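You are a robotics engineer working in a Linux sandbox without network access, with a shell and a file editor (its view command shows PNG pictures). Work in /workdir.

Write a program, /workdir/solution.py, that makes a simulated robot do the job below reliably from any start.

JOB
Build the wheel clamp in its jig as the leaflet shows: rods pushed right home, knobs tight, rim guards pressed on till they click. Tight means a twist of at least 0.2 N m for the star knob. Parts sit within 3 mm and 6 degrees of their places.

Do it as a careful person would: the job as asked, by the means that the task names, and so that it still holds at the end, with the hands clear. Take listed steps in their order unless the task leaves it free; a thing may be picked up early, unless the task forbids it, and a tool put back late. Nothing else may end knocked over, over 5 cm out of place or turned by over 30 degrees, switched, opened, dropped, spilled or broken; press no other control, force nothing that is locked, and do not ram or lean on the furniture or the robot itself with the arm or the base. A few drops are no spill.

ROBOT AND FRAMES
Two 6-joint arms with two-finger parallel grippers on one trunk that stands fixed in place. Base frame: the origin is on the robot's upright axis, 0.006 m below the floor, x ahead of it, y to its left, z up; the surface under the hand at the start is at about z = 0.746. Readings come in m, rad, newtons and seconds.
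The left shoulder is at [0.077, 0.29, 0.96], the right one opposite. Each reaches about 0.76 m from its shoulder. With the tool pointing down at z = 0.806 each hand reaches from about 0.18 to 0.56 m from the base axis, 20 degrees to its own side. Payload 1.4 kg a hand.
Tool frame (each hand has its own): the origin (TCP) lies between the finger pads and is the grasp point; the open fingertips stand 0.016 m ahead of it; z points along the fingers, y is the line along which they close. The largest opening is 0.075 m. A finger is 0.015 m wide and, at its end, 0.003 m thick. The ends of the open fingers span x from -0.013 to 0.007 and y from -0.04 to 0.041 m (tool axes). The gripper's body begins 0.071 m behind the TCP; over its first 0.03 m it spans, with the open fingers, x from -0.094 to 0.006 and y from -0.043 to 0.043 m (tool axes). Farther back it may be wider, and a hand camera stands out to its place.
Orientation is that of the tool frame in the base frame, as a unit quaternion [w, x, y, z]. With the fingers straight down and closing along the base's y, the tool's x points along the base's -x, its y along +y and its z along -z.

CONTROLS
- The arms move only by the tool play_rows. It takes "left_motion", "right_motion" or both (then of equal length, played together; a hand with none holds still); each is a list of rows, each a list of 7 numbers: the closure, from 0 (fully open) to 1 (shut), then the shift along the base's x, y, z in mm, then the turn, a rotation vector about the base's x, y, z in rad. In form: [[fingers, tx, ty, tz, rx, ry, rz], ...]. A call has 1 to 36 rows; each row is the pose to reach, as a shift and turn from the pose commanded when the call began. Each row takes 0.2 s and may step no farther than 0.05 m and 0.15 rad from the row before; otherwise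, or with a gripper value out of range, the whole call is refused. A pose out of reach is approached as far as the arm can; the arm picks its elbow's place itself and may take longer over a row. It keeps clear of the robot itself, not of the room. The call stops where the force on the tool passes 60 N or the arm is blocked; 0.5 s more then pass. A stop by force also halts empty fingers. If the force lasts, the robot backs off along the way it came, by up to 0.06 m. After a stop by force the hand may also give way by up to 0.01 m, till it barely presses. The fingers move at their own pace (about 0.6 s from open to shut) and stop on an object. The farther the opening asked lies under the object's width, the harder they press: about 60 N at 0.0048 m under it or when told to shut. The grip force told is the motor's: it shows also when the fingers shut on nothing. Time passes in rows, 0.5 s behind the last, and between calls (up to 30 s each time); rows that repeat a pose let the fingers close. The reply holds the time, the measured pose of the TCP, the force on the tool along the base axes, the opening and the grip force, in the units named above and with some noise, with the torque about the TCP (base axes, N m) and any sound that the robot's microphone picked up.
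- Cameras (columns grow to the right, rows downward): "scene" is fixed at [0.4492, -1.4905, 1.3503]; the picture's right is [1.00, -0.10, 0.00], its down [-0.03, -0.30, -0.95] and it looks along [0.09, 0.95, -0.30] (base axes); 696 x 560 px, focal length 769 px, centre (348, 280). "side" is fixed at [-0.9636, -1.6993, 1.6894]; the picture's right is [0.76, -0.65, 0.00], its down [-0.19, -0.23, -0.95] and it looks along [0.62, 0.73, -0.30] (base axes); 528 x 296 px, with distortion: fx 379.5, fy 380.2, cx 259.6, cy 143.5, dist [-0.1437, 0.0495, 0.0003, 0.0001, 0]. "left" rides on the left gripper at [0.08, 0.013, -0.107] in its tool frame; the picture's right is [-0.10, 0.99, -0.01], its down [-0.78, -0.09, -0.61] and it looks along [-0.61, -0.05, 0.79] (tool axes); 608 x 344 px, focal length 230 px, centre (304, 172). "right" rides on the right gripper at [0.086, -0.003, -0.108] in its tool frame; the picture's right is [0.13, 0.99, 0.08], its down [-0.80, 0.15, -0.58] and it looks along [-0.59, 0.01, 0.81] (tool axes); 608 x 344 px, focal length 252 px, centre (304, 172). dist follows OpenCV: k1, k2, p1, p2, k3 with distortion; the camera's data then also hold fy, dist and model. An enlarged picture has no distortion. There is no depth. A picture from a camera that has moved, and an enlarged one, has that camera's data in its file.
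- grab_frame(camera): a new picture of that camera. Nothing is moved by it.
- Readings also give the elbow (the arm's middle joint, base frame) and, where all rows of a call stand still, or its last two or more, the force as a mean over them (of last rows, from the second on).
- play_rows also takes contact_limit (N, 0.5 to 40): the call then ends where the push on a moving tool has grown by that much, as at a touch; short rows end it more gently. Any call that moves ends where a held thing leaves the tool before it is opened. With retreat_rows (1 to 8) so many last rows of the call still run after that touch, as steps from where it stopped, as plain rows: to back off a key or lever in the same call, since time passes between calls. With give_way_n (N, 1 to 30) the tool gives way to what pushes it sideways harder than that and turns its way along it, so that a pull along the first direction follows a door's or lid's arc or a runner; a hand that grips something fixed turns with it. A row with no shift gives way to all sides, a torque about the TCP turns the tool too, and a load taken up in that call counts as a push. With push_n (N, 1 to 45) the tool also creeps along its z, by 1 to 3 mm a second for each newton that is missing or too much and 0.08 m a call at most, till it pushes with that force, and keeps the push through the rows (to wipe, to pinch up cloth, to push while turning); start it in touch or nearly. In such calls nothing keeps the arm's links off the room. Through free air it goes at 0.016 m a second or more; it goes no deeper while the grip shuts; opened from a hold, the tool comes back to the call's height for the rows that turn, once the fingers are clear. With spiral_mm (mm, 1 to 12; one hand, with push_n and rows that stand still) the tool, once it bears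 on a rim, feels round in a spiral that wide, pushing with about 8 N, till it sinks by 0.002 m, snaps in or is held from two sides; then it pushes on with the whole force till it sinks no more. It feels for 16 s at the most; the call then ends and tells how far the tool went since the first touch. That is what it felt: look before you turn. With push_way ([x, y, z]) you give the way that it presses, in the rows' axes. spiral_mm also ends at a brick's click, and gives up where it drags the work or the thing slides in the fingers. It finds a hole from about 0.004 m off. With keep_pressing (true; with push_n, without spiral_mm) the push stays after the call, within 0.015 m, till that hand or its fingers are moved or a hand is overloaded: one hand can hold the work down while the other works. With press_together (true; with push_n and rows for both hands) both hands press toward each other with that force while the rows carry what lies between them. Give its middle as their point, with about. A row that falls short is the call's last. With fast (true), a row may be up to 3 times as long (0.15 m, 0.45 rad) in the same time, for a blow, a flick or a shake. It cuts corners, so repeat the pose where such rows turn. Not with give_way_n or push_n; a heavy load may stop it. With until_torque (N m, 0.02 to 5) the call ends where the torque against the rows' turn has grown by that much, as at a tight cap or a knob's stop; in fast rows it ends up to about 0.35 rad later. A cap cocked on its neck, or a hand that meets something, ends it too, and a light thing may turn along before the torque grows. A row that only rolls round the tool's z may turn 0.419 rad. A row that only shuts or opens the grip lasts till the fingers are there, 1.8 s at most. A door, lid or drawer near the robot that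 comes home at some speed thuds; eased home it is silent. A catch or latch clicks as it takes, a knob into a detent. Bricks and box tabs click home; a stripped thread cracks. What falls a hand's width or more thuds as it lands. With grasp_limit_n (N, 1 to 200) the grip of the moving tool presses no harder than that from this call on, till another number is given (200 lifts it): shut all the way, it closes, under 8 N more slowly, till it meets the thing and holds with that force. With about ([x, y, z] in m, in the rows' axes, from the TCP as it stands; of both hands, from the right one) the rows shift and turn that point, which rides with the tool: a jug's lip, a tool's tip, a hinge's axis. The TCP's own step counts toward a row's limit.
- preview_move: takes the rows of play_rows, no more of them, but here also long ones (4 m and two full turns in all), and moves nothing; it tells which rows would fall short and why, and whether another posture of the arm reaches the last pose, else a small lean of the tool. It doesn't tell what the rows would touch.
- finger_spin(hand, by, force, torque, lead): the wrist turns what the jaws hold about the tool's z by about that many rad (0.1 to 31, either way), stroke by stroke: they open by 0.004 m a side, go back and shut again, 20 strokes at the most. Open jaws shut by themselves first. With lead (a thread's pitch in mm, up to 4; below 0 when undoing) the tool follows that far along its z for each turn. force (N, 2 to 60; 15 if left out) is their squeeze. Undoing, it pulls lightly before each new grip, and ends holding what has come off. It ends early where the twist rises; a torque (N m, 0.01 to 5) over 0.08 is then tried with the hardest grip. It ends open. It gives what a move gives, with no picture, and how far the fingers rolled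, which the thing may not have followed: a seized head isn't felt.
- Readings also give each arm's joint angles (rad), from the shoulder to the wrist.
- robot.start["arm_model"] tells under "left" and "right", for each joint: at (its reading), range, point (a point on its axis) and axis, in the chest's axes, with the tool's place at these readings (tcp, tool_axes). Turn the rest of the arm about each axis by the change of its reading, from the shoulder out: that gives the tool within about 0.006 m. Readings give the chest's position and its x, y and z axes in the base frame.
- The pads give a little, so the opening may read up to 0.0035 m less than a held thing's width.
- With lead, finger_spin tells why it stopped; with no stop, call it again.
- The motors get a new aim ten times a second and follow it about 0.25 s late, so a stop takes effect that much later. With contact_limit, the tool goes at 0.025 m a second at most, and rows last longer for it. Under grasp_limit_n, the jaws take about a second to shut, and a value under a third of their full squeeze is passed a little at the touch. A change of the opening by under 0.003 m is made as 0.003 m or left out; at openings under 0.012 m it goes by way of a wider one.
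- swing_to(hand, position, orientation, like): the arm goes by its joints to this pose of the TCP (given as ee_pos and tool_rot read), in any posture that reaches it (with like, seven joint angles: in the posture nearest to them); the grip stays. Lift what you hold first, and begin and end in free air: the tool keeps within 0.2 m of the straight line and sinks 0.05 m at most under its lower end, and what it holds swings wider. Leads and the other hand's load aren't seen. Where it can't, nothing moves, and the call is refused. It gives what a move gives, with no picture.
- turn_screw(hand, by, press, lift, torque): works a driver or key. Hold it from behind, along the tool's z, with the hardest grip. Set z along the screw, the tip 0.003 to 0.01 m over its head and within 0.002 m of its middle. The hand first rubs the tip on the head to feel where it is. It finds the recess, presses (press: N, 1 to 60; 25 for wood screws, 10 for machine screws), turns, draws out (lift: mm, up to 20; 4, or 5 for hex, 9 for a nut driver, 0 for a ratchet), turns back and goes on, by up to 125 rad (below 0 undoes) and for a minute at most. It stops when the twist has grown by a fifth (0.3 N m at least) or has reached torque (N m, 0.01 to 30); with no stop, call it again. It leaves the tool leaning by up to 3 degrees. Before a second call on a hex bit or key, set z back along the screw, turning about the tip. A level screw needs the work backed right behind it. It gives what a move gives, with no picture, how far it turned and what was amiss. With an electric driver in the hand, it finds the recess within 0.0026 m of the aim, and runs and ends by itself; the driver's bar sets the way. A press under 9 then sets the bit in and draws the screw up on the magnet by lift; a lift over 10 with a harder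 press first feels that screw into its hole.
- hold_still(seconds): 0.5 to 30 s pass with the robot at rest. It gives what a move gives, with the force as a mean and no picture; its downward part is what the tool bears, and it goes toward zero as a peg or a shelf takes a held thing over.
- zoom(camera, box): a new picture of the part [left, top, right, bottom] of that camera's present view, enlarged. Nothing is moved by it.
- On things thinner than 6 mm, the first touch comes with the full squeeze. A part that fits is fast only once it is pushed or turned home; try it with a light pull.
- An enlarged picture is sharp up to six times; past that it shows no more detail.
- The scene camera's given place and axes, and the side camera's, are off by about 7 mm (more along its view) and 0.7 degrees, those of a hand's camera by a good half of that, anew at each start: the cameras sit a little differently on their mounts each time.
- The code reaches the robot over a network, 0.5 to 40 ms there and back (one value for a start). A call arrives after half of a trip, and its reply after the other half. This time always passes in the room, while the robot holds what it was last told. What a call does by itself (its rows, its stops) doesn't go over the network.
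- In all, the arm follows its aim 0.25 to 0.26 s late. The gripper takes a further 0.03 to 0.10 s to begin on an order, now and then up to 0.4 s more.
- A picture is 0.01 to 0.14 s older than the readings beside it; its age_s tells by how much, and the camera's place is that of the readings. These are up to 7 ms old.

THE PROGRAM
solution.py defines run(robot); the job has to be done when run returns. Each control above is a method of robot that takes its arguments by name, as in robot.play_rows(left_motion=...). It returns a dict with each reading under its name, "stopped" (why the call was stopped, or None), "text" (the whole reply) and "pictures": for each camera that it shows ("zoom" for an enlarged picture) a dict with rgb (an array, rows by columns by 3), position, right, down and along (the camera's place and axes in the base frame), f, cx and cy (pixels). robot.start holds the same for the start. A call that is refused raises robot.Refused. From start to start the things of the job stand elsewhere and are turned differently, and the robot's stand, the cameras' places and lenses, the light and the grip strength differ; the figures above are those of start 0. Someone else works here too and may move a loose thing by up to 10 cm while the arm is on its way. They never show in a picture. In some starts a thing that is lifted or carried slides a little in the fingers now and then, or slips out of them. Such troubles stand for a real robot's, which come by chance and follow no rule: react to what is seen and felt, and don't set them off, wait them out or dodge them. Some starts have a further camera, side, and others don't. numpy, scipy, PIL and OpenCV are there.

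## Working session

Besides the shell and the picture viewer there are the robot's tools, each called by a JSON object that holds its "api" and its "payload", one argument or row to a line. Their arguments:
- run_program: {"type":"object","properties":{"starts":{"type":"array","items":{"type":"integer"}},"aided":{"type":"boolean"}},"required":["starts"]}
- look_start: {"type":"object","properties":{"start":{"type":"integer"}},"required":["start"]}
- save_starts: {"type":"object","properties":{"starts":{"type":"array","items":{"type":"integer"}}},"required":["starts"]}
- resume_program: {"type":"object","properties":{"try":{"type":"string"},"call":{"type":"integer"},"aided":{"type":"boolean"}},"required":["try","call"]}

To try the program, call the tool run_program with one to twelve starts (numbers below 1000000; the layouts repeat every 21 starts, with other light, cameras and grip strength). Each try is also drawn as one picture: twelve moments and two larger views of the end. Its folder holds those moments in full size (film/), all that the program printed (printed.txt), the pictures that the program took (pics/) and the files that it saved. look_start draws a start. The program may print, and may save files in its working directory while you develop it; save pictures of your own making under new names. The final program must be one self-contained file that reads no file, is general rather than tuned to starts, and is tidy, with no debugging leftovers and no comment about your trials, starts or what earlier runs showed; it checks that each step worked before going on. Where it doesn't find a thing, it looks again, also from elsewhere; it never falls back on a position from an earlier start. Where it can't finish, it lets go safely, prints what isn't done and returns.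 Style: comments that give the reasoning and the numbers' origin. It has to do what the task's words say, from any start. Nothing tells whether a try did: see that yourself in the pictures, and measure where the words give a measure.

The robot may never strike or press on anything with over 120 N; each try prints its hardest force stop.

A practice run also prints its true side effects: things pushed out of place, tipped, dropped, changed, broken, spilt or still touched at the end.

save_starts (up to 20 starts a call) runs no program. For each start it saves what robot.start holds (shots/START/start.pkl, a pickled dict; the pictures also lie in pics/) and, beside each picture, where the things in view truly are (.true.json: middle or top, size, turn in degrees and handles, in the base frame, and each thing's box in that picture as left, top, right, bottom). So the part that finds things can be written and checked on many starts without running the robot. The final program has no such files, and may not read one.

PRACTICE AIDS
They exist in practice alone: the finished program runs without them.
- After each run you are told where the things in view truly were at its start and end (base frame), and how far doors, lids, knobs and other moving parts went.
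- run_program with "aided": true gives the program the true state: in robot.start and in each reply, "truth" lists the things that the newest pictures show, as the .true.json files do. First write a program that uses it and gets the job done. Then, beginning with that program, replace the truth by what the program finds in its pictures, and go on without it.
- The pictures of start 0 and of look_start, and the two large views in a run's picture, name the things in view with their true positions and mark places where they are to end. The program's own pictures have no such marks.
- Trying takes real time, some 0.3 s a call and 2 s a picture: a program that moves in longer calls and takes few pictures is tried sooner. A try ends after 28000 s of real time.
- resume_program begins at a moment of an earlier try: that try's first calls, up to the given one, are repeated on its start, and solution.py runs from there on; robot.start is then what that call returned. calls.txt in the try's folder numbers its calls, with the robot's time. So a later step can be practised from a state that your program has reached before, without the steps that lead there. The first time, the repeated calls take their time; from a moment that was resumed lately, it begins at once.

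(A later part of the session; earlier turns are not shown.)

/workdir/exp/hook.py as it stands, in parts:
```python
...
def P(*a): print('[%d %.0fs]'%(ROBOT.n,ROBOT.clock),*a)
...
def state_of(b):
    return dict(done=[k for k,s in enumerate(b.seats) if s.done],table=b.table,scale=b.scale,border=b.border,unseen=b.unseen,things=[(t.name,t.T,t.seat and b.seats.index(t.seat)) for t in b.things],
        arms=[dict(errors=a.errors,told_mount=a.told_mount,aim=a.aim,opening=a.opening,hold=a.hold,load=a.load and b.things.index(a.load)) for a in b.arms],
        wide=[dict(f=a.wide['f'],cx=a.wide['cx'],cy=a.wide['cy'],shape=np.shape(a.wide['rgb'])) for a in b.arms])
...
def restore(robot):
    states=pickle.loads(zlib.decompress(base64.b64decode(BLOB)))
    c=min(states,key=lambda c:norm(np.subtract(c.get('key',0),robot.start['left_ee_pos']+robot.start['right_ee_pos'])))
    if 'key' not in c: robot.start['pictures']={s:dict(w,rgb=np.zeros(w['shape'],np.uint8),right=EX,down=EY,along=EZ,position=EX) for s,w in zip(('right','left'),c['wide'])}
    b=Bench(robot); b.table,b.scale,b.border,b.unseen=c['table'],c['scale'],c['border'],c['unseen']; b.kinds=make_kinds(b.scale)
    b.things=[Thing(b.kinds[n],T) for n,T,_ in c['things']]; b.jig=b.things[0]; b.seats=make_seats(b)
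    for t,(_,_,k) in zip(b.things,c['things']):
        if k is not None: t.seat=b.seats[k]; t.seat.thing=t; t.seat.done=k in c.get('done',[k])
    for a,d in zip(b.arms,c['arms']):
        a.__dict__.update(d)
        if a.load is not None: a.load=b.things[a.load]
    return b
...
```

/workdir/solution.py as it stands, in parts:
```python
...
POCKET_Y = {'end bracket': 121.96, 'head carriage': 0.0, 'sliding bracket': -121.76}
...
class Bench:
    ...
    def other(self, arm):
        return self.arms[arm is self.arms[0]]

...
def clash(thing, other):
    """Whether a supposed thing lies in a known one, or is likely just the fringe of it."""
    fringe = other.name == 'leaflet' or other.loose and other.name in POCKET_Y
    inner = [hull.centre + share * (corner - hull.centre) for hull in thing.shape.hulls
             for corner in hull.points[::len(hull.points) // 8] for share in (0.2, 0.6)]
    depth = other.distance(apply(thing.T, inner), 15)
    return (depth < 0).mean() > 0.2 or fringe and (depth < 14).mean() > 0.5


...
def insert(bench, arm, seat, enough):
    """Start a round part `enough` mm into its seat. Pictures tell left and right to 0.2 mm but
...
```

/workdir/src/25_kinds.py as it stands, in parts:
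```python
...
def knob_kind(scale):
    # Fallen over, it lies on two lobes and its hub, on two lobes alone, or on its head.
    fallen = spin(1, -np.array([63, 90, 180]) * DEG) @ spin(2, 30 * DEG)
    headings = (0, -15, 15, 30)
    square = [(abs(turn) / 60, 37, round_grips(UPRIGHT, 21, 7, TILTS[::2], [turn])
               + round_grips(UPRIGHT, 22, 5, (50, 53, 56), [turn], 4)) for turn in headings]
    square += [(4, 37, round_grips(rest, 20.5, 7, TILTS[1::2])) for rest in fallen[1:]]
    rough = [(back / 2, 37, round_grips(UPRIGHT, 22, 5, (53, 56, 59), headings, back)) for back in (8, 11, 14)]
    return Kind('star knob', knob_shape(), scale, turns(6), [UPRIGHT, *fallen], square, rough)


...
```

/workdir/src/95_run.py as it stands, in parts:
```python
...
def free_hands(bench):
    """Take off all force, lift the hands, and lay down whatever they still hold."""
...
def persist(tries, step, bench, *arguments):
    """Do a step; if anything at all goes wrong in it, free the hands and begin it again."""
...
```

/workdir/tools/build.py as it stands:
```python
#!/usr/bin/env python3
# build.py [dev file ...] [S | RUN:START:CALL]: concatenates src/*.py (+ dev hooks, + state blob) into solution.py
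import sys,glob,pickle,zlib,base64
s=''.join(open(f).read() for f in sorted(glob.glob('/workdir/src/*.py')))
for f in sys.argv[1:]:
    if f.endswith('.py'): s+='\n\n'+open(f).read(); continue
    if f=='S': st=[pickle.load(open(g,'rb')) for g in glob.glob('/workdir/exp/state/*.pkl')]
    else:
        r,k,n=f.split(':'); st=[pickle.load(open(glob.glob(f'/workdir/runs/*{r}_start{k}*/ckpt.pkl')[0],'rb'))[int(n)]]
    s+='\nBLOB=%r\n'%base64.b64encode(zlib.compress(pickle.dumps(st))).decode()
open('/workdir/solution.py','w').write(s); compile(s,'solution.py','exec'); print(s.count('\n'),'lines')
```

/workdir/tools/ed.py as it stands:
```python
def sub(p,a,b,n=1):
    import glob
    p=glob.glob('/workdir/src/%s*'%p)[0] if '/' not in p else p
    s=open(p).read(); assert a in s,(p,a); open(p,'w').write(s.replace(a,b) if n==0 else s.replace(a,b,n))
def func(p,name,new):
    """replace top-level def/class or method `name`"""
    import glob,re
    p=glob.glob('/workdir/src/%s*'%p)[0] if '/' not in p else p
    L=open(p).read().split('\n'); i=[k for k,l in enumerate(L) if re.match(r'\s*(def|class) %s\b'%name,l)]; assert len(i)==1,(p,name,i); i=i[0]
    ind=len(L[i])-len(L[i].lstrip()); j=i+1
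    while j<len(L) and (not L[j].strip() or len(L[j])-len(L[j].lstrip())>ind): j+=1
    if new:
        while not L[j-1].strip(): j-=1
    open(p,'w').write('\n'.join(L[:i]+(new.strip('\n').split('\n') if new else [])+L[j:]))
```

View /workdir/v/a.png

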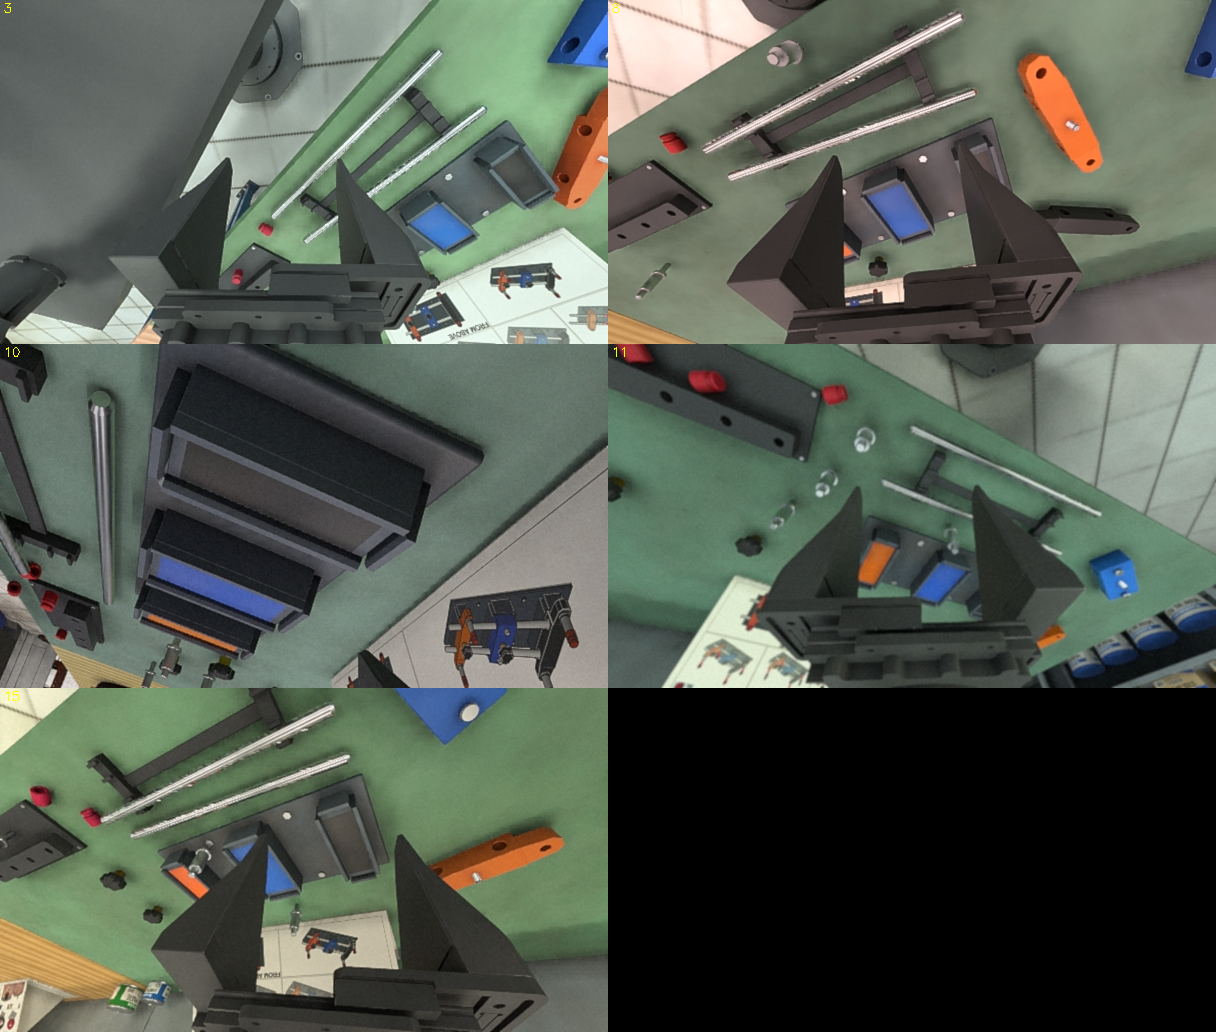

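```bash
cd /workdir && python3 - <<'E'
import sys; sys.path.insert(0,'tools')
from ed import *
sub('65_',"    fringe = other.name == 'leaflet' or other.loose and other.name in POCKET_Y\n","    fringe = other.name == 'leaflet' or other.loose and other.name in POCKET_Y or thing.name == other.name == 'guide rod'\n")
sub('25_',"(53, 56, 59), headings, back)) for back in (8, 11, 14)]","range(52, 60), headings, back)) for back in (8, 11, 14, 17)]")
sub('exp/hook.py',"return dict(done=","return dict(firm=[s.firm for s in b.seats],lost=[t.lost for t in b.things],done=")
sub('exp/hook.py',"    for a,d in zip(b.arms,c['arms']):","    for s,f in zip(b.seats,c.get('firm',[])): s.firm=f\n    for t,f in zip(b.things,c.get('lost',[])): t.lost=f\n    for a,d in zip(b.arms,c['arms']):")
E
echo 'run=dev_run(run)' > exp/full.py
cat > exp/res.py <<'E'
@dev_run
def run(robot):
    b=restore(robot); b.unseen=0
    try: free_hands(b)
    except Trouble as e: P('TROUBLE',e)
    for seat in [s for s in b.seats if not s.done][:COUNT]: persist(3,build_in,b,seat)
COUNT=1
E
python3 tools/dry.py 1 | cut -c1-400; python3 tools/build.py exp/hook.py exp/full.py; python3 -m pyflakes solution.py 2>&1 | head
```

```text
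1 6s cket:[12]l45/45 l15/15 iage:[4]l15/15 cket:[9]l45/45 rod:[5]r28/28 rod:[4](claw r0/0)(claw r0/0)r28/20 knob:[9]r30/30 l20/20 {l32}knob:[5512]r58/ROUGH5512 r28/50 {l27}claw:[6]l35/35 claw:[7]l40/40 claw:[7]r0/0 l0/0 claw:[7]r40/40 uard:[6]l35/35 uard:[12]r40/30 l40/40 uard:[14]r22/50 l5/5 uard:[9]r46/45 
2635 lines
python3.13: No module named pyflakes
```

{"api": "run_program", "payload": {
  "starts": [1,6,16,3],
  "aided": true
}}

```text
start 1: the program ran to its end; ended at 1335 s after 865 calls; force stops 0; side effects: none; picture: runs/028_start1/film.png
truly, at the start (base frame, m): end bracket middle [0.699, 0.428, 0.753], turned 97.0 degrees; head carriage middle [0.501, 0.58, 0.76], turned -75.0 degrees; sliding bracket middle [0.648, 0.597, 0.76], turned -31.0 degrees; guide rod middle [0.378, 0.202, 0.757], turned 175.0 degrees; guide rod middle [0.428, 0.198, 0.757], turned 175.0 degrees; clamp claw middle [0.461, 0.126, 0.77], turned -68.0 degrees; clamp claw middle [0.514, -0.215, 0.77], turned 114.0 degrees; clamp claw middle [0.49, -0.051, 0.77], turned -16.0 degrees; clamp claw middle [0.687, -0.219, 0.77], turned -6.0 degrees; star knob middle [0.729, 0.008, 0.752], turned -172.0 degrees; star knob middle [0.615, -0.188, 0.752], turned 137.0 degrees; rim guard middle [0.343, -0.008, 0.746], turned -115.0 degrees; rim guard middle [0.348, -0.141, 0.756], turned -103.0 degrees; rim guard middle [0.413, -0.299, 0.746], turned -109.0 degrees; rim guard middle [0.366, -0.336, 0.746], turned 6.0 degrees
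truly, at the end (base frame, m): end bracket middle [0.581, 0.322, 0.787], turned -95.0 degrees; head carriage middle [0.569, 0.191, 0.794], turned -95.0 degrees; sliding bracket middle [0.558, 0.061, 0.794], turned -95.0 degrees; guide rod middle [0.607, 0.165, 0.786], turned -5.0 degrees; guide rod middle [0.428, 0.198, 0.757], turned 175.0 degrees; clamp claw middle [0.461, 0.126, 0.77], turned -68.0 degrees; clamp claw middle [0.514, -0.215, 0.77], turned 114.0 degrees; clamp claw middle [0.49, -0.051, 0.77], turned -16.0 degrees; clamp claw middle [0.687, -0.219, 0.77], turned -6.0 degrees; star knob middle [0.729, 0.008, 0.752], turned -172.0 degrees; star knob middle [0.615, -0.188, 0.752], turned 137.0 degrees; rim guard middle [0.343, -0.008, 0.746], turned -115.0 degrees; rim guard middle [0.348, -0.141, 0.756], turned -103.0 degrees; rim guard middle [0.413, -0.299, 0.746], turned -109.0 degrees; rim guard middle [0.366, -0.336, 0.746], turned 6.0 degrees

start 6: the program ran to its end; ended at 1660 s after 1031 calls; force stops 0; side effects: none; picture: runs/028_start6/film.png
truly, at the start (base frame, m): end bracket middle [0.54, 0.393, 0.756], turned -16.0 degrees; head carriage middle [0.416, 0.374, 0.762], turned -170.0 degrees; sliding bracket middle [0.73, 0.433, 0.762], turned -16.0 degrees; guide rod middle [0.387, 0.071, 0.747], turned -179.0 degrees; guide rod middle [0.514, 0.073, 0.747], turned 180.0 degrees; clamp claw middle [0.713, -0.314, 0.772], turned -150.0 degrees; clamp claw middle [0.441, -0.183, 0.779], turned 71.0 degrees; clamp claw middle [0.772, -0.239, 0.772], turned 0.0 degrees; clamp claw middle [0.55, -0.311, 0.772], turned -13.0 degrees; star knob middle [0.755, -0.068, 0.755], turned 93.0 degrees; star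 knob middle [0.637, -0.154, 0.755], turned -152.0 degrees; rim guard middle [0.382, -0.226, 0.749], turned -109.0 degrees; rim guard middle [0.428, -0.308, 0.757], turned -65.0 degrees; rim guard middle [0.394, -0.28, 0.749], turned -104.0 degrees; rim guard middle [0.43, -0.474, 0.749], turned 134.0 degrees
truly, at the end (base frame, m): end bracket middle [0.61, 0.234, 0.788], turned -89.0 degrees; head carriage middle [0.612, 0.109, 0.794], turned 91.0 degrees; sliding bracket middle [0.614, -0.015, 0.794], turned -89.0 degrees; guide rod middle [0.65, 0.089, 0.787], turned 1.0 degrees; guide rod middle [0.49, 0.521, 0.747], turned -10.0 degrees; clamp claw middle [0.713, -0.314, 0.772], turned -150.0 degrees; clamp claw middle [0.441, -0.183, 0.779], turned 71.0 degrees; clamp claw middle [0.772, -0.239, 0.772], turned 0.0 degrees; clamp claw middle [0.55, -0.311, 0.772], turned -13.0 degrees; star knob middle [0.755, -0.068, 0.755], turned 93.0 degrees; star knob middle [0.637, -0.154, 0.755], turned -152.0 degrees; rim guard middle [0.382, -0.226, 0.749], turned -109.0 degrees; rim guard middle [0.428, -0.308, 0.757], turned -65.0 degrees; rim guard middle [0.394, -0.28, 0.749], turned -104.0 degrees; rim guard middle [0.43, -0.474, 0.749], turned 134.0 degrees

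start 16: the program ran to its end; ended at 731 s after 636 calls; force stops 0; side effects: none; picture: runs/028_start16/film.png
truly, at the start (base frame, m): end bracket middle [0.69, 0.275, 0.745], turned 115.0 degrees; head carriage middle [0.402, 0.263, 0.752], turned 16.0 degrees; sliding bracket middle [0.569, 0.173, 0.752], turned 78.0 degrees; guide rod middle [0.3, 0.027, 0.737], turned 173.0 degrees; guide rod middle [0.403, -0.033, 0.737], turned 172.0 degrees; clamp claw middle [0.488, -0.415, 0.761], turned -168.0 degrees; clamp claw middle [0.539, -0.499, 0.761], turned 163.0 degrees; clamp claw middle [0.357, -0.265, 0.761], turned 153.0 degrees; clamp claw middle [0.33, -0.219, 0.761], turned -89.0 degrees; star knob middle [0.758, -0.387, 0.745], turned -74.0 degrees; star knob middle [0.472, -0.457, 0.745], turned -20.0 degrees; rim guard middle [0.289, -0.288, 0.739], turned -136.0 degrees; rim guard middle [0.322, -0.394, 0.747], turned -75.0 degrees; rim guard middle [0.323, -0.346, 0.749], turned -86.0 degrees; rim guard middle [0.279, -0.588, 0.739], turned 175.0 degrees
truly, at the end (base frame, m): end bracket middle [0.411, 0.453, 0.745], turned 102.0 degrees; head carriage middle [0.402, 0.263, 0.752], turned 16.0 degrees; sliding bracket middle [0.569, 0.173, 0.752], turned 78.0 degrees; guide rod middle [0.3, 0.027, 0.737], turned 173.0 degrees; guide rod middle [0.403, -0.033, 0.737], turned 172.0 degrees; clamp claw middle [0.488, -0.415, 0.761], turned -168.0 degrees; clamp claw middle [0.539, -0.499, 0.761], turned 163.0 degrees; clamp claw middle [0.357, -0.265, 0.761], turned 153.0 degrees; clamp claw middle [0.33, -0.219, 0.761], turned -89.0 degrees; star knob middle [0.758, -0.387, 0.745], turned -74.0 degrees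; star knob middle [0.472, -0.457, 0.745], turned -20.0 degrees; rim guard middle [0.289, -0.288, 0.739], turned -136.0 degrees; rim guard middle [0.322, -0.394, 0.747], turned -75.0 degrees; rim guard middle [0.323, -0.346, 0.749], turned -86.0 degrees; rim guard middle [0.279, -0.588, 0.739], turned 175.0 degrees

start 3: the program ran to its end; ended at 430 s after 292 calls; force stops 0; side effects: wc rod0 is still touched; picture: runs/028_start3/film.png
truly, at the start (base frame, m): end bracket middle [0.612, 0.43, 0.765], turned 52.0 degrees; head carriage middle [0.437, 0.345, 0.772], turned -149.0 degrees; sliding bracket middle [0.6, 0.256, 0.772], turned 50.0 degrees; guide rod middle [0.316, 0.05, 0.756], turned 176.0 degrees; guide rod middle [0.402, 0.046, 0.765], turned -96.0 degrees; clamp claw middle [0.59, -0.262, 0.781], turned -141.0 degrees; clamp claw middle [0.473, -0.201, 0.781], turned -112.0 degrees; clamp claw middle [0.654, -0.119, 0.781], turned -106.0 degrees; clamp claw middle [0.489, -0.424, 0.781], turned -81.0 degrees; star knob middle [0.666, -0.065, 0.764], turned -10.0 degrees; star knob middle [0.475, -0.257, 0.764], turned 3.0 degrees; rim guard middle [0.309, -0.146, 0.759], turned 172.0 degrees; rim guard middle [0.327, -0.289, 0.768], turned -102.0 degrees; rim guard middle [0.308, -0.385, 0.768], turned -52.0 degrees; rim guard middle [0.429, -0.501, 0.759], turned -145.0 degrees
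truly, at the end (base frame, m): end bracket middle [0.542, 0.177, 0.798], turned -93.0 degrees; head carriage middle [0.535, 0.05, 0.805], turned -93.0 degrees; sliding bracket middle [0.528, -0.076, 0.805], turned 86.0 degrees; guide rod middle [0.357, -0.441, 0.888], turned 134.0 degrees; guide rod middle [0.405, 0.046, 0.765], turned -99.0 degrees; clamp claw middle [0.656, -0.291, 0.759], turned -111.0 degrees; clamp claw middle [0.539, -0.195, 0.759], turned -83.0 degrees; clamp claw middle [0.654, -0.119, 0.781], turned -106.0 degrees; clamp claw middle [0.489, -0.424, 0.781], turned -81.0 degrees; star knob middle [0.666, -0.065, 0.764], turned -10.0 degrees; star knob middle [0.475, -0.257, 0.764], turned 3.0 degrees; rim guard middle [0.309, -0.146, 0.759], turned 172.0 degrees; rim guard middle [0.327, -0.289, 0.768], turned -102.0 degrees; rim guard middle [0.308, -0.385, 0.768], turned -52.0 degrees; rim guard middle [0.409, -0.511, 0.759], turned 154.0 degrees
```

```bash
cd /workdir && wc -l src/*.py exp/hook.py exp/full.py exp/res.py && cat tools/pr && for n in 1 ; do echo == $n; tools/pr 028 $n 2000 | grep -E 'TROUBLE|move|CKPT|MISSED|seated|short|heard|stopped|Stopped|Error' | cut -c1-220 | head -70; done
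```

```text
   222 src/10_geom.py
   166 src/20_shapes.py
   171 src/25_kinds.py
   282 src/30_fit.py
   266 src/40_arm.py
   145 src/50_bench.py
   182 src/60_calibrate.py
   162 src/65_search.py
    62 src/68_locate.py
   109 src/70_survey.py
   220 src/80_plan.py
   215 src/85_handle.py
   295 src/90_build.py
    73 src/95_run.py
    60 exp/hook.py
     1 exp/full.py
     7 exp/res.py
  2638 total
#!/bin/bash
# pr RUN START [tail]
grep -v '^$' /workdir/runs/*$1_start$2/printed.txt | cut -c1-${4:-230} | tail -n ${3:-60}
== 1
[134 233s] CKPT stock
[134 233s] move end bracket [706. 429. 749.] left 16.0 45 45 to [409. 431. 733.]
[153 260s] move end bracket [410. 427. 749.] left 10.2 15 15 to [411. 520. 733.]
[155 264s] move end bracket [417. 433. 749.] left 10.5 15 15 to [411. 520. 733.]
[176 287s] move end bracket [410. 523. 749.] left 3.9 15 15 to end bracket
[204 321s] seated 0.43 [ 0.13  0.34  1.25 -0.12  0.75  0.32] [ 5.9 -0.4 -4.3]
[204 321s] CKPT end bracket
[204 321s] move head carriage [509. 582. 756.] left 4.2 15 15 to head carriage
[244 360s] seated 0.52 [-0.43  0.63  0.92  0.49 -0.13 -0.01] [ 4.2 -1.2 -4. ]
[244 360s] CKPT head carriage
[244 360s] move sliding bracket [656. 599. 756.] left 9.8 45 45 to sliding bracket
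[286 401s] seated 0.54 [ 0.16 -0.2   0.68 -0.17  0.22 -0.11] [ 3.8 -1.4 -4. ]
[286 401s] CKPT sliding bracket
[286 401s] move guide rod [379. 200. 754.] right 4.7 22 28 to far guide rod
[328 468s] short 0.4
[349 502s] rod short 0.0 seen 4.4 score 0.70 1
[359 520s] rod short 1.0 seen 4.4 score 0.64 1
[371 539s] rod short 0.7 seen 4.2 score 0.68 1
[382 557s] rod short 0.4 seen 3.8 score 0.66 1
[394 577s] rod short 0.0 seen 4.4 score 0.66 1
[407 597s] rod short 0.0 seen 4.3 score 0.64 1
[418 613s] TROUBLE the far guide rod does not go home
[418 613s] CKPT trouble
[423 624s] rod short 1.4 seen 3.7 score 0.67 1
[436 643s] rod short 1.2 seen 4.6 score 0.66 1
[449 663s] rod short 1.1 seen 4.5 score 0.64 1
[460 681s] rod short 0.4 seen 3.9 score 0.65 1
[471 700s] rod short 0.1 seen 4.5 score 0.63 1
[482 718s] rod short 0.1 seen 4.5 score 0.68 1
[495 738s] rod short 1.3 seen 4.8 score 0.67 1
[506 754s] TROUBLE the far guide rod does not go home
[506 754s] CKPT trouble
[512 768s] rod short 0.0 seen 4.2 score 0.68 1
[525 788s] rod short 0.0 seen 4.4 score 0.67 1
[536 807s] rod short 0.2 seen 3.6 score 0.65 1
[547 825s] rod short 0.0 seen 4.4 score 0.63 1
[560 845s] rod short 0.0 seen 4.4 score 0.69 1
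[571 864s] rod short 0.4 seen 4.8 score 0.69 1
[584 884s] rod short 1.3 seen 4.8 score 0.62 1
[593 899s] TROUBLE the far guide rod does not go home
[593 899s] CKPT trouble
[598 909s] rod short 0.4 seen 4.6 score 0.63 1
[611 929s] rod short 1.0 seen 4.5 score 0.65 1
[621 947s] rod short 0.0 seen 4.4 score 0.69 1
[634 966s] rod short 0.0 seen 4.3 score 0.66 1
[644 984s] rod short 0.8 seen 4.2 score 0.66 1
[657 1004s] rod short 1.5 seen 4.0 score 0.68 1
[670 1024s] rod short 0.5 seen 3.9 score 0.65 1
[681 1039s] TROUBLE the far guide rod does not go home
[681 1039s] CKPT trouble
[686 1050s] rod short 1.1 seen 4.3 score 0.65 1
[699 1070s] rod short 0.6 seen 4.1 score 0.62 1
[712 1090s] rod short 0.0 seen 4.4 score 0.69 1
[723 1108s] rod short 0.3 seen 3.7 score 0.67 1
[736 1128s] rod short 0.0 seen 4.4 score 0.68 1
[749 1148s] rod short 1.5 seen 3.9 score 0.70 1
[762 1168s] rod short 0.1 seen 4.5 score 0.68 1
[773 1183s] TROUBLE the far guide rod does not go home
[773 1183s] CKPT trouble
[778 1194s] rod short 0.1 seen 4.3 score 0.65 1
[791 1214s] rod short 0.0 seen 4.3 score 0.66 1
[804 1234s] rod short 0.2 seen 4.5 score 0.67 1
[817 1254s] rod short 0.0 seen 4.3 score 0.65 1
[830 1273s] rod short 0.4 seen 3.8 score 0.65 1
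[841 1292s] rod short 0.0 seen 4.3 score 0.65 1
[852 1310s] rod short 0.0 seen 4.3 score 0.68 1
[861 1325s] TROUBLE the far guide rod does not go home
[861 1325s] CKPT trouble
Stopped: the far guide rod does not go home. Not done: far guide rod, near guide rod, star knob of the head carriage, star knob of the sliding bracket, far claw of the end bracket, far claw of the sliding bracket, near c
```

```bash
cd /workdir && cat src/90_build.py src/95_run.py
```

```text
# ---------------------------------------------------------------------------------------------
# The steps. Each has two halves: one takes the part from the hand to its seat, and the other
# looks whether it is home and works on it till it is.
# ---------------------------------------------------------------------------------------------

HOME = 2.2  # mm that a part may seem off: the 3 allowed, less the error of a picture
# Guards click at some 10 N. At 25 N the fingers slide on them and the clamp tips in the jig.
GUARD_FORCES = range(6, 28, 3)


def release(arm, seat, gap):
    thing = arm.load
    thing.T, thing.seat, seat.thing = seat.T, seat, thing
    let_go(arm, gap)


def press_home(arm, seat, height):
    """Press the load down to where the tool has this height; a guard ever harder till it clicks."""
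    arm.push(shifted(arm.tool, (height - arm.tool[2, 3]) * EZ), -6 * EZ, rows=6)
    for force in GUARD_FORCES:
        P('   press', force - 3, arm.force, '%.1f' % (arm.tool[2, 3] - height), arm.clicked)  #D
        if seat.name != 'rim guard' or arm.clicked:
            break
        arm.push(arm.tool, -force * EZ, rows=2)
    seat.firm |= seat.name != 'rim guard' or arm.clicked
    # The arm's links bend under the push and spring back, so it is taken off in two steps.
    arm.push(arm.tool, -2 * EZ)
    arm.push(arm.tool, 0 * EZ, rows=1)


def set_bracket(bench, arm, seat):
    tool, gap = carry(bench, arm, seat, seat.way[0])
    home = tool @ arm.hold
    for _ in range(4):
        if lower(arm, offer(bench, arm, seat, home)[2, 3] - 1) < 3.5:
            return release(arm, seat, gap)
        P('MISSED')  #D
        arm.shift(20 * EZ)
    raise Trouble(f'the {seat.label} does not go into its pocket')


def set_upright(bench, arm, seat):
    height, gap = insert(bench, arm, seat, 4.5)
    press_home(arm, seat, height)
    release(arm, seat, gap)


def is_down(bench, seat, arm):
    """Whether a part is seen right down in its seat: by the arm that has just left it, if there
    is one, or else from other sides."""
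    thing, sights, fits = seat.thing, [], []
    headings = range(0, 60, 12) if thing.name == 'star knob' else [0]
    prior = spread((1, 1, 5), np.array([2, 2, 2 * len(headings)]) * DEG)
    for _ in range(3):
        arm = arm or bench.face(thing, thing.marks, lambda some: 4 * some[:, 2] + likeness(some, sights))
        view, arm = arm.look(np.vstack([thing.corners, circle(24) + seat.T[:3, 3] - 25 * EZ]), 12), None
        sights.append(unit(view.eye - thing.middle))
        seen = see_host(bench, seat, view)
        fit = max((refine(thing.shape, seen @ seat.T @ at(z=rise) @ spin(2, turn * DEG), [view], prior,
                          bench.hulls(thing, thing.middle), 2)
                   for rise in np.arange(0, seat.depth, 4) for turn in headings), key=lambda fit: fit.score)
        view.log['fits'].append((thing.name, fit.T))  #D
        P('seated %.2f' % fit.score, tw(twist_to(seen @ seat.T, fit.T)), terr(thing))  #D
        if fit.score > FOUND:
            if (fit.T - seen @ seat.T)[2, 3] < HOME and angle(fit.T[:3, 2], EZ) < 4 * DEG:
                return True
            fits.append((fit.score, inv(seen) @ fit.T))
    if not fits:
        raise Lost(thing, 'is not in its seat')
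    thing.T = max(fits, key=rating)[1]
    return False


def finish_upright(bench, seat, arm):
    thing = seat.thing
    for again in (True, True, False):
        # A guard that is down and has had three full pushes is on, even if no click was heard.
        if is_down(bench, seat, arm) and (seat.firm or seat.name != 'rim guard' or not again):
            return
        move = Move(bench, thing, Grasps(bench, thing, Place(thing.T)))
        P('AGAIN', move.cost)  #D
        if again and move.cost < np.inf and grasp(bench, move):
            arm = move.arm
            press_home(arm, seat, arm.tool[2, 3] + (seat.T - thing.T)[2, 3])
            release(arm, seat, move.gap)
    raise Lost(thing, 'sits wrongly')


def sight_rod(bench, arm, seat, order):
    """Measure the held rod against the sliding bracket. The hand's own fingers hide the rod's tip,
    so the other hand looks, from above and from the side."""
    rod, tool = arm.load, arm.tool
    mouth = seat.depth - rod.shape.bounds[1, 2]
    marks = apply(seat.T, np.arange(mouth + 10, mouth + 130, 15)[:, None] * EZ)
    views = []
    for liked in (EZ + bench.jig.T[:3, 0], -bench.jig.T[:3, 0] - EZ / 2)[::order]:
        other = bench.face(rod, marks[:5], lambda sights: -5 * sights @ liked, [bench.other(arm)])
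        views.append(other.look(np.vstack([marks, seat.host.thing.corners]), 5))
        views[-1].T = inv(see_host(bench, seat, views[-1])) @ views[-1].T
        views[-1].log['T'] = views[-1].T; views[-1].log['fits'] = [(seat.host.name, seat.host.T)]  #D
    prior = spread(4, np.array([1, 4, 1]) * DEG, tool[:3, :3], apply(tool, PAD) - rod.middle)
    fit = fit_rod(rod.shape, rod.T, views, prior, 16, bench.hulls(rod) + arm.hulls())
    for view in views: view.log['fits'].append((rod.name, fit.T))  #D
    P('  rod %.2f' % fit.score, fit.count, tw(twist_to(rod.T, fit.T)), [unit(v.eye - marks[0]) for v in views])  #D
    if fit.score < FOUND:
        raise Trouble('the rod in the hand could not be seen')
    rod.T, arm.hold = fit.T, inv(tool) @ fit.T


def glide(arm, T, way, stride=20.0):
    """Move along `way` so as to end at T, and take out the drift across it after every stride.
    Gives up where the tool trails by 12 mm. Returns how far it is left short."""
    ahead, count = unit(way), math.ceil(norm(way) / stride)
    goals = [arm.reading_for(shifted(T, share * way)) for share in np.linspace(-1, 0, count + 1)]
    for last, goal in zip(goals, goals[1:]):
        miss = twist_to(arm.reading, last)
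        trailing = miss[:3] @ ahead
        P('    glide', tw(miss), arm.force)  #D
        if trailing > 12:
            break
        miss[:3] -= trailing * ahead
        arm.shift(twist_to(last, goal) + 0.6 * miss, 6)
    return (T[:3, 3] - arm.tool[:3, 3]) @ ahead


def line_up_rod(bench, arm, seat, home):
    """Hold the rod in line with its bores. Returns the tool's pose for the rod being home."""
    for attempt in range(3):
        sight_rod(bench, arm, seat, (-1) ** attempt)
        rod, tool = arm.load, home @ inv(arm.hold)
        miss = np.cross(apply(rod.T, rod.shape.bounds * EZ) - home[:3, 3], home[:3, 2])
        P('  miss', miss.ravel(), terr(rod))  #D
        tip = apply(inv(tool) @ seat.T, rod.shape.bounds[0] * EZ)
        arm.settle(shifted(tool, seat.way[0]), 1.0, 0.8, 8, tip, 0.6 * DEG)
        if np.abs(miss).max() < 4:
            break
    bench.park(bench.other(arm))
    return tool


def set_rod(bench, arm, seat):
    rod, ahead, (outside, inside) = arm.load, -seat.T[:3, 2], seat.way
    tool, gap = carry(bench, arm, seat, outside - 20 * ahead)
    home = tool @ arm.hold
    arm.settle(shifted(tool, outside), 2, 2, square=0.6 * DEG)
    for _ in range(4):
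        tool = line_up_rod(bench, arm, seat, home)
        short = glide(arm, shifted(tool, inside), inside - outside, 10)
        P('short %.1f' % short)  #D
        # A rod that butts against the carriage stays 22 mm short.
        if short < 12:
            release(arm, seat, gap)
            rod.T = shifted(seat.T, inside - short * ahead)
            return
        glide(arm, shifted(tool, outside), outside - inside + short * ahead)
    raise Trouble(f'the {seat.label} does not go into its bores')


def shove_rod(bench, seat):
    """Push a rod home by its tail, with the fingers leaning the way that it goes."""
    rod, ahead = seat.thing, -seat.T[:3, 2]
    way = (seat.T[:3, 3] - rod.middle) @ ahead * ahead
    tail = Grips([(8 + 8 * G[2, 2], 2 * ROD_RADIUS, [G])
                  for G in round_grips(LYING, ROD_HALF - 16, 6, range(-60, 61, 10)) if G[2, 2] < 0.01], bench.scale)
    move = Move(bench, rod, Grasps(bench, rod, Place(seat.T, (-way, 0 * EZ)), tail))
    if move.cost == np.inf:
        raise Trouble(f'the {seat.label} cannot be taken by its tail')
    arm, move.place, move.pick, move.put = move.arm, Place(seat.T, (-way, 0 * EZ)), shifted(move.pick, -way), move.pick
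    P('shove', arm.side, '%.1f' % move.cost, move.put[:3, 2], move.put[:3, 0], move.blocker(bench))  #D
    if make_room(bench, move):
        return
    bench.park(bench.other(arm))
    arm.opening = move.gap
    bench.travel(arm, shifted(move.pick, 25 * EZ))
    arm.settle(move.pick, 0.8, 0.8, 4)
    arm.set_gap(0)
    short = glide(arm, move.put, way)
    # Where it stops early, its tip has met a bore's edge; stirring the tail helps it in.
    for stir in circle(3, 0, 4) @ seat.T[:3, :3].T:
        if short > 15:
            P('STIR %.1f' % short)  #D
            arm.push(shifted(move.put, -short * ahead), 8 * ahead + stir)
    end = move.put if short <= 15 else arm.tool
    if short <= 15:
        arm.push(end, 18 * ahead, rows=8)
        seat.firm = True
    P('push', tw(twist_to(arm.tool, move.put)), arm.force)  #D
    arm.push(end, 3 * ahead)
    rod.T = shifted(seat.T, min((arm.tool - move.put)[:3, 3] @ ahead, 0) * ahead)
    let_go(arm, move.gap)


def rod_short(bench, seat):
    """By how many mm a rod's tail, seen from above, is short of home."""
    rod, ahead = seat.thing, -seat.T[:3, 2]
    marks = apply(rod.T, (rod.shape.bounds[1, 2] - np.arange(-10, 35, 10))[:, None] * EZ)
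    arm = bench.face(rod, marks, lambda sights: 5 * np.abs(sights @ ahead) - 2 * sights[:, 2])
    view = arm.look(np.vstack([marks, seat.host.thing.corners]), 15)
    view.T = inv(see_host(bench, seat, view)) @ view.T
    fit = fit_rod(rod.shape, rod.T, [view], spread((0.5, 0.5, 10), 0.2 * DEG, rod.T[:3, :3]), 10, bench.hulls(rod))
    view.log['T'] = view.T; view.log['fits'] = [(seat.host.name, seat.host.T), (rod.name, fit.T)]  #D
    P('rod short %.1f seen %.1f score %.2f' % ((seat.T - rod.T)[:3, 3] @ ahead, (seat.T - fit.T)[:3, 3] @ ahead, fit.score), fit.count)  #D
    return (seat.T - fit.T)[:3, 3] @ ahead


def finish_rod(bench, seat, _):
    for _ in range(7):
        if seat.firm:
            short = rod_short(bench, seat)
            seat.thing.T = seat.T @ at(z=short)
            if short < HOME + 1:
                return
        shove_rod(bench, seat)
    raise Trouble(f'the {seat.label} does not go home')


KNOB_GAP = 48  # the star is 37 to 40 mm across
THREAD, PITCH = 7.2, 1.2  # mm that a knob runs down once it rests on the stud, and mm a turn
TIGHT = 0.5  # N m as read: the 0.2 asked for, with room for the joints' friction


def best_stroke(bench, seat):
    """The longest clockwise stroke that a hand can make on a knob: the arm and its tool poses.
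    An upright hand seldom reaches that far, so a leaning one swings round the stud."""
    knob, strokes = seat.thing, []
    grips = [G for G in knob.kind.grips.poses if G[1, 1] > 0.999 and G[0, 2] > -0.01 and G[2, 2] < 0]
    for arm, grip in itertools.product(bench.arms, grips):
        tools = seat.T @ spin(2, -np.arange(72) * 5 * DEG) @ grip
        good = np.minimum(arm.joints(tools)[1], arm.joints(shifted(tools, 8 * EZ))[1]) > 0.1
        good[good] = room_costs(bench, arm, knob, tools[good], KNOB_GAP) < 2.5
        for first in np.flatnonzero(good & ~np.roll(good, 1)):
            count = np.roll(good, -first).argmin()
            spare = max(count - 37, 0) // 2
            strokes.append((min(count, 37) - grip[0, 2], arm, np.roll(tools, -first, 0)[spare:count - spare]))
    return max(strokes, key=rating)[1:]


def knob_torque(arm, seat):
    """How hard (N m) a knob resists being turned clockwise. Friction alone shows as 0.1."""
    return (arm.torque + np.cross(arm.tool[:3, 3] - seat.T[:3, 3], arm.force) / 1000)[2]


def tighten(bench, seat):
    """Run a knob down stroke by stroke. A grip of 15 N slips at 0.3 to 0.9 N m, so the end of the
    thread is met softly. The last twist is given with the full grip, and measured."""
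    arm, tools = best_stroke(bench, seat)
    bench.park(bench.other(arm))
    arm.opening, left = KNOB_GAP, THREAD * bench.scale
    bench.travel(arm, shifted(tools[0], HOVER * EZ))
    while left > -THREAD / 2:
        view = arm.look(seat.thing.corners, 25)
        stroke = shifted(see_host(bench, seat, view) @ tools, max(left, 0) * EZ)
        arm.settle(stroke[0], 2, 2, square=2 * DEG)
        arm.set_gap(0, 15)
        if arm.gap < 25:
            raise Lost(seat.thing, 'is not on its stud')
        # Aiming 3 mm low keeps some newtons on the thread, so that it takes.
        path = arm.joints(shifted(stroke, -3 * EZ))[0]
        for k in range(0, len(path) - 1, 6):
            arm.follow(path[k:k + 7], 1.4)
            if knob_torque(arm, seat) > 0.25:
                arm.set_gap(0)
                arm.push(arm.tool, 0 * EZ, -1.1 * EZ)
                P('tight?', knob_torque(arm, seat), left, terr(seat.thing))  #D
                tight = knob_torque(arm, seat) > TIGHT
                arm.push(arm.tool, 0 * EZ, -0.2 * EZ, rows=2)
                if tight:
                    let_go(arm, KNOB_GAP)
                    return arm
                arm.set_gap(0, 15)
        left -= PITCH * (len(path) - 1) / 72
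        arm.set_gap(KNOB_GAP)
        arm.follow(arm.joints(stroke)[0][::-1], 1.4)
    raise Trouble(f'the {seat.label} does not get tight')


def set_knob(bench, arm, seat):
    height, gap = insert(bench, arm, seat, 3.5)
    lower(arm, height + THREAD - 1, 5)
    release(arm, seat, gap)


def finish_knob(bench, seat, arm):
    if not seat.firm:
        arm = tighten(bench, seat)
    seat.firm = is_down(bench, seat, arm)
    if not seat.firm:
        raise Trouble(f'the {seat.label} binds short of its seat')


STEPS = {'guide rod': (set_rod, finish_rod), 'star knob': (set_knob, finish_knob),
         'clamp claw': (set_upright, finish_upright), 'rim guard': (set_upright, finish_upright),
         **dict.fromkeys(POCKET_Y, (set_bracket, finish_upright))}


# ---------------------------------------------------------------------------------------------
# The job as a whole, and getting back on track after a slip or a part that someone has moved.
# ---------------------------------------------------------------------------------------------

def free_hands(bench):
    """Take off all force, lift the hands, and lay down whatever they still hold."""
    for arm in bench.arms:
        if arm.lag > 7:
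            arm.push(arm.tool, 0 * EZ)
        if arm.load and arm.load.loose:
            arm.set_gap(0)
            arm.shift(HOVER / 2 * EZ)
            fit_hold(bench, arm, arm.look(arm.load.corners, 20))
            put_down(bench, arm, easiest_place(bench, arm))
        elif arm.tool[2, 3] < bench.table + 130:
            let_go(arm, max(arm.gap + SPARE[0], arm.opening) if arm.opening == 0 else arm.opening)


def find_lost(bench):
    for thing in [thing for thing in bench.things if thing.lost]:
        bench.things.remove(thing)
        if thing.seat:
            thing.seat.thing, thing.seat.firm = None, False
        seek(bench, thing.kind, thing.middle)
    restock(bench)


def build_in(bench, seat):
    place, finish = STEPS[seat.name]
    arm = None
    find_lost(bench)
    if seat.thing is None:
        arm = bring(bench, seat)
        place(bench, arm, seat)
    finish(bench, seat, arm)
    seat.done = True
    ckpt(bench, seat.label)  #D


def persist(tries, step, bench, *arguments):
    """Do a step; if anything at all goes wrong in it, free the hands and begin it again."""
    for attempt in range(tries):
        try:
            if attempt:
                free_hands(bench)
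            return step(bench, *arguments)
        except Exception as trouble:
            P('TROUBLE', trouble if isinstance(trouble, Trouble) else traceback.format_exc()); ckpt(bench, 'trouble')  #D
            if attempt == tries - 1:
                raise
            print(f'Trying again: {trouble}')


def run(robot):
    bench = Bench(robot)
    try:
        persist(3, calibrate, bench)
        persist(3, take_stock, bench)
        bench.seats = make_seats(bench)
        ckpt(bench, 'stock')  #D
        for seat in bench.seats:
            persist(6, build_in, bench, seat)
        print('The clamp is built.')
    except Exception as trouble:
        left = [seat.label for seat in bench.seats if not seat.done] or ['the whole clamp']
        print(f'Stopped: {trouble}. Not done: {", ".join(left)}.')
            free_hands(bench)
    for arm in bench.arms:
        with contextlib.suppress(Trouble, robot.Refused):
            bench.park(arm)
```

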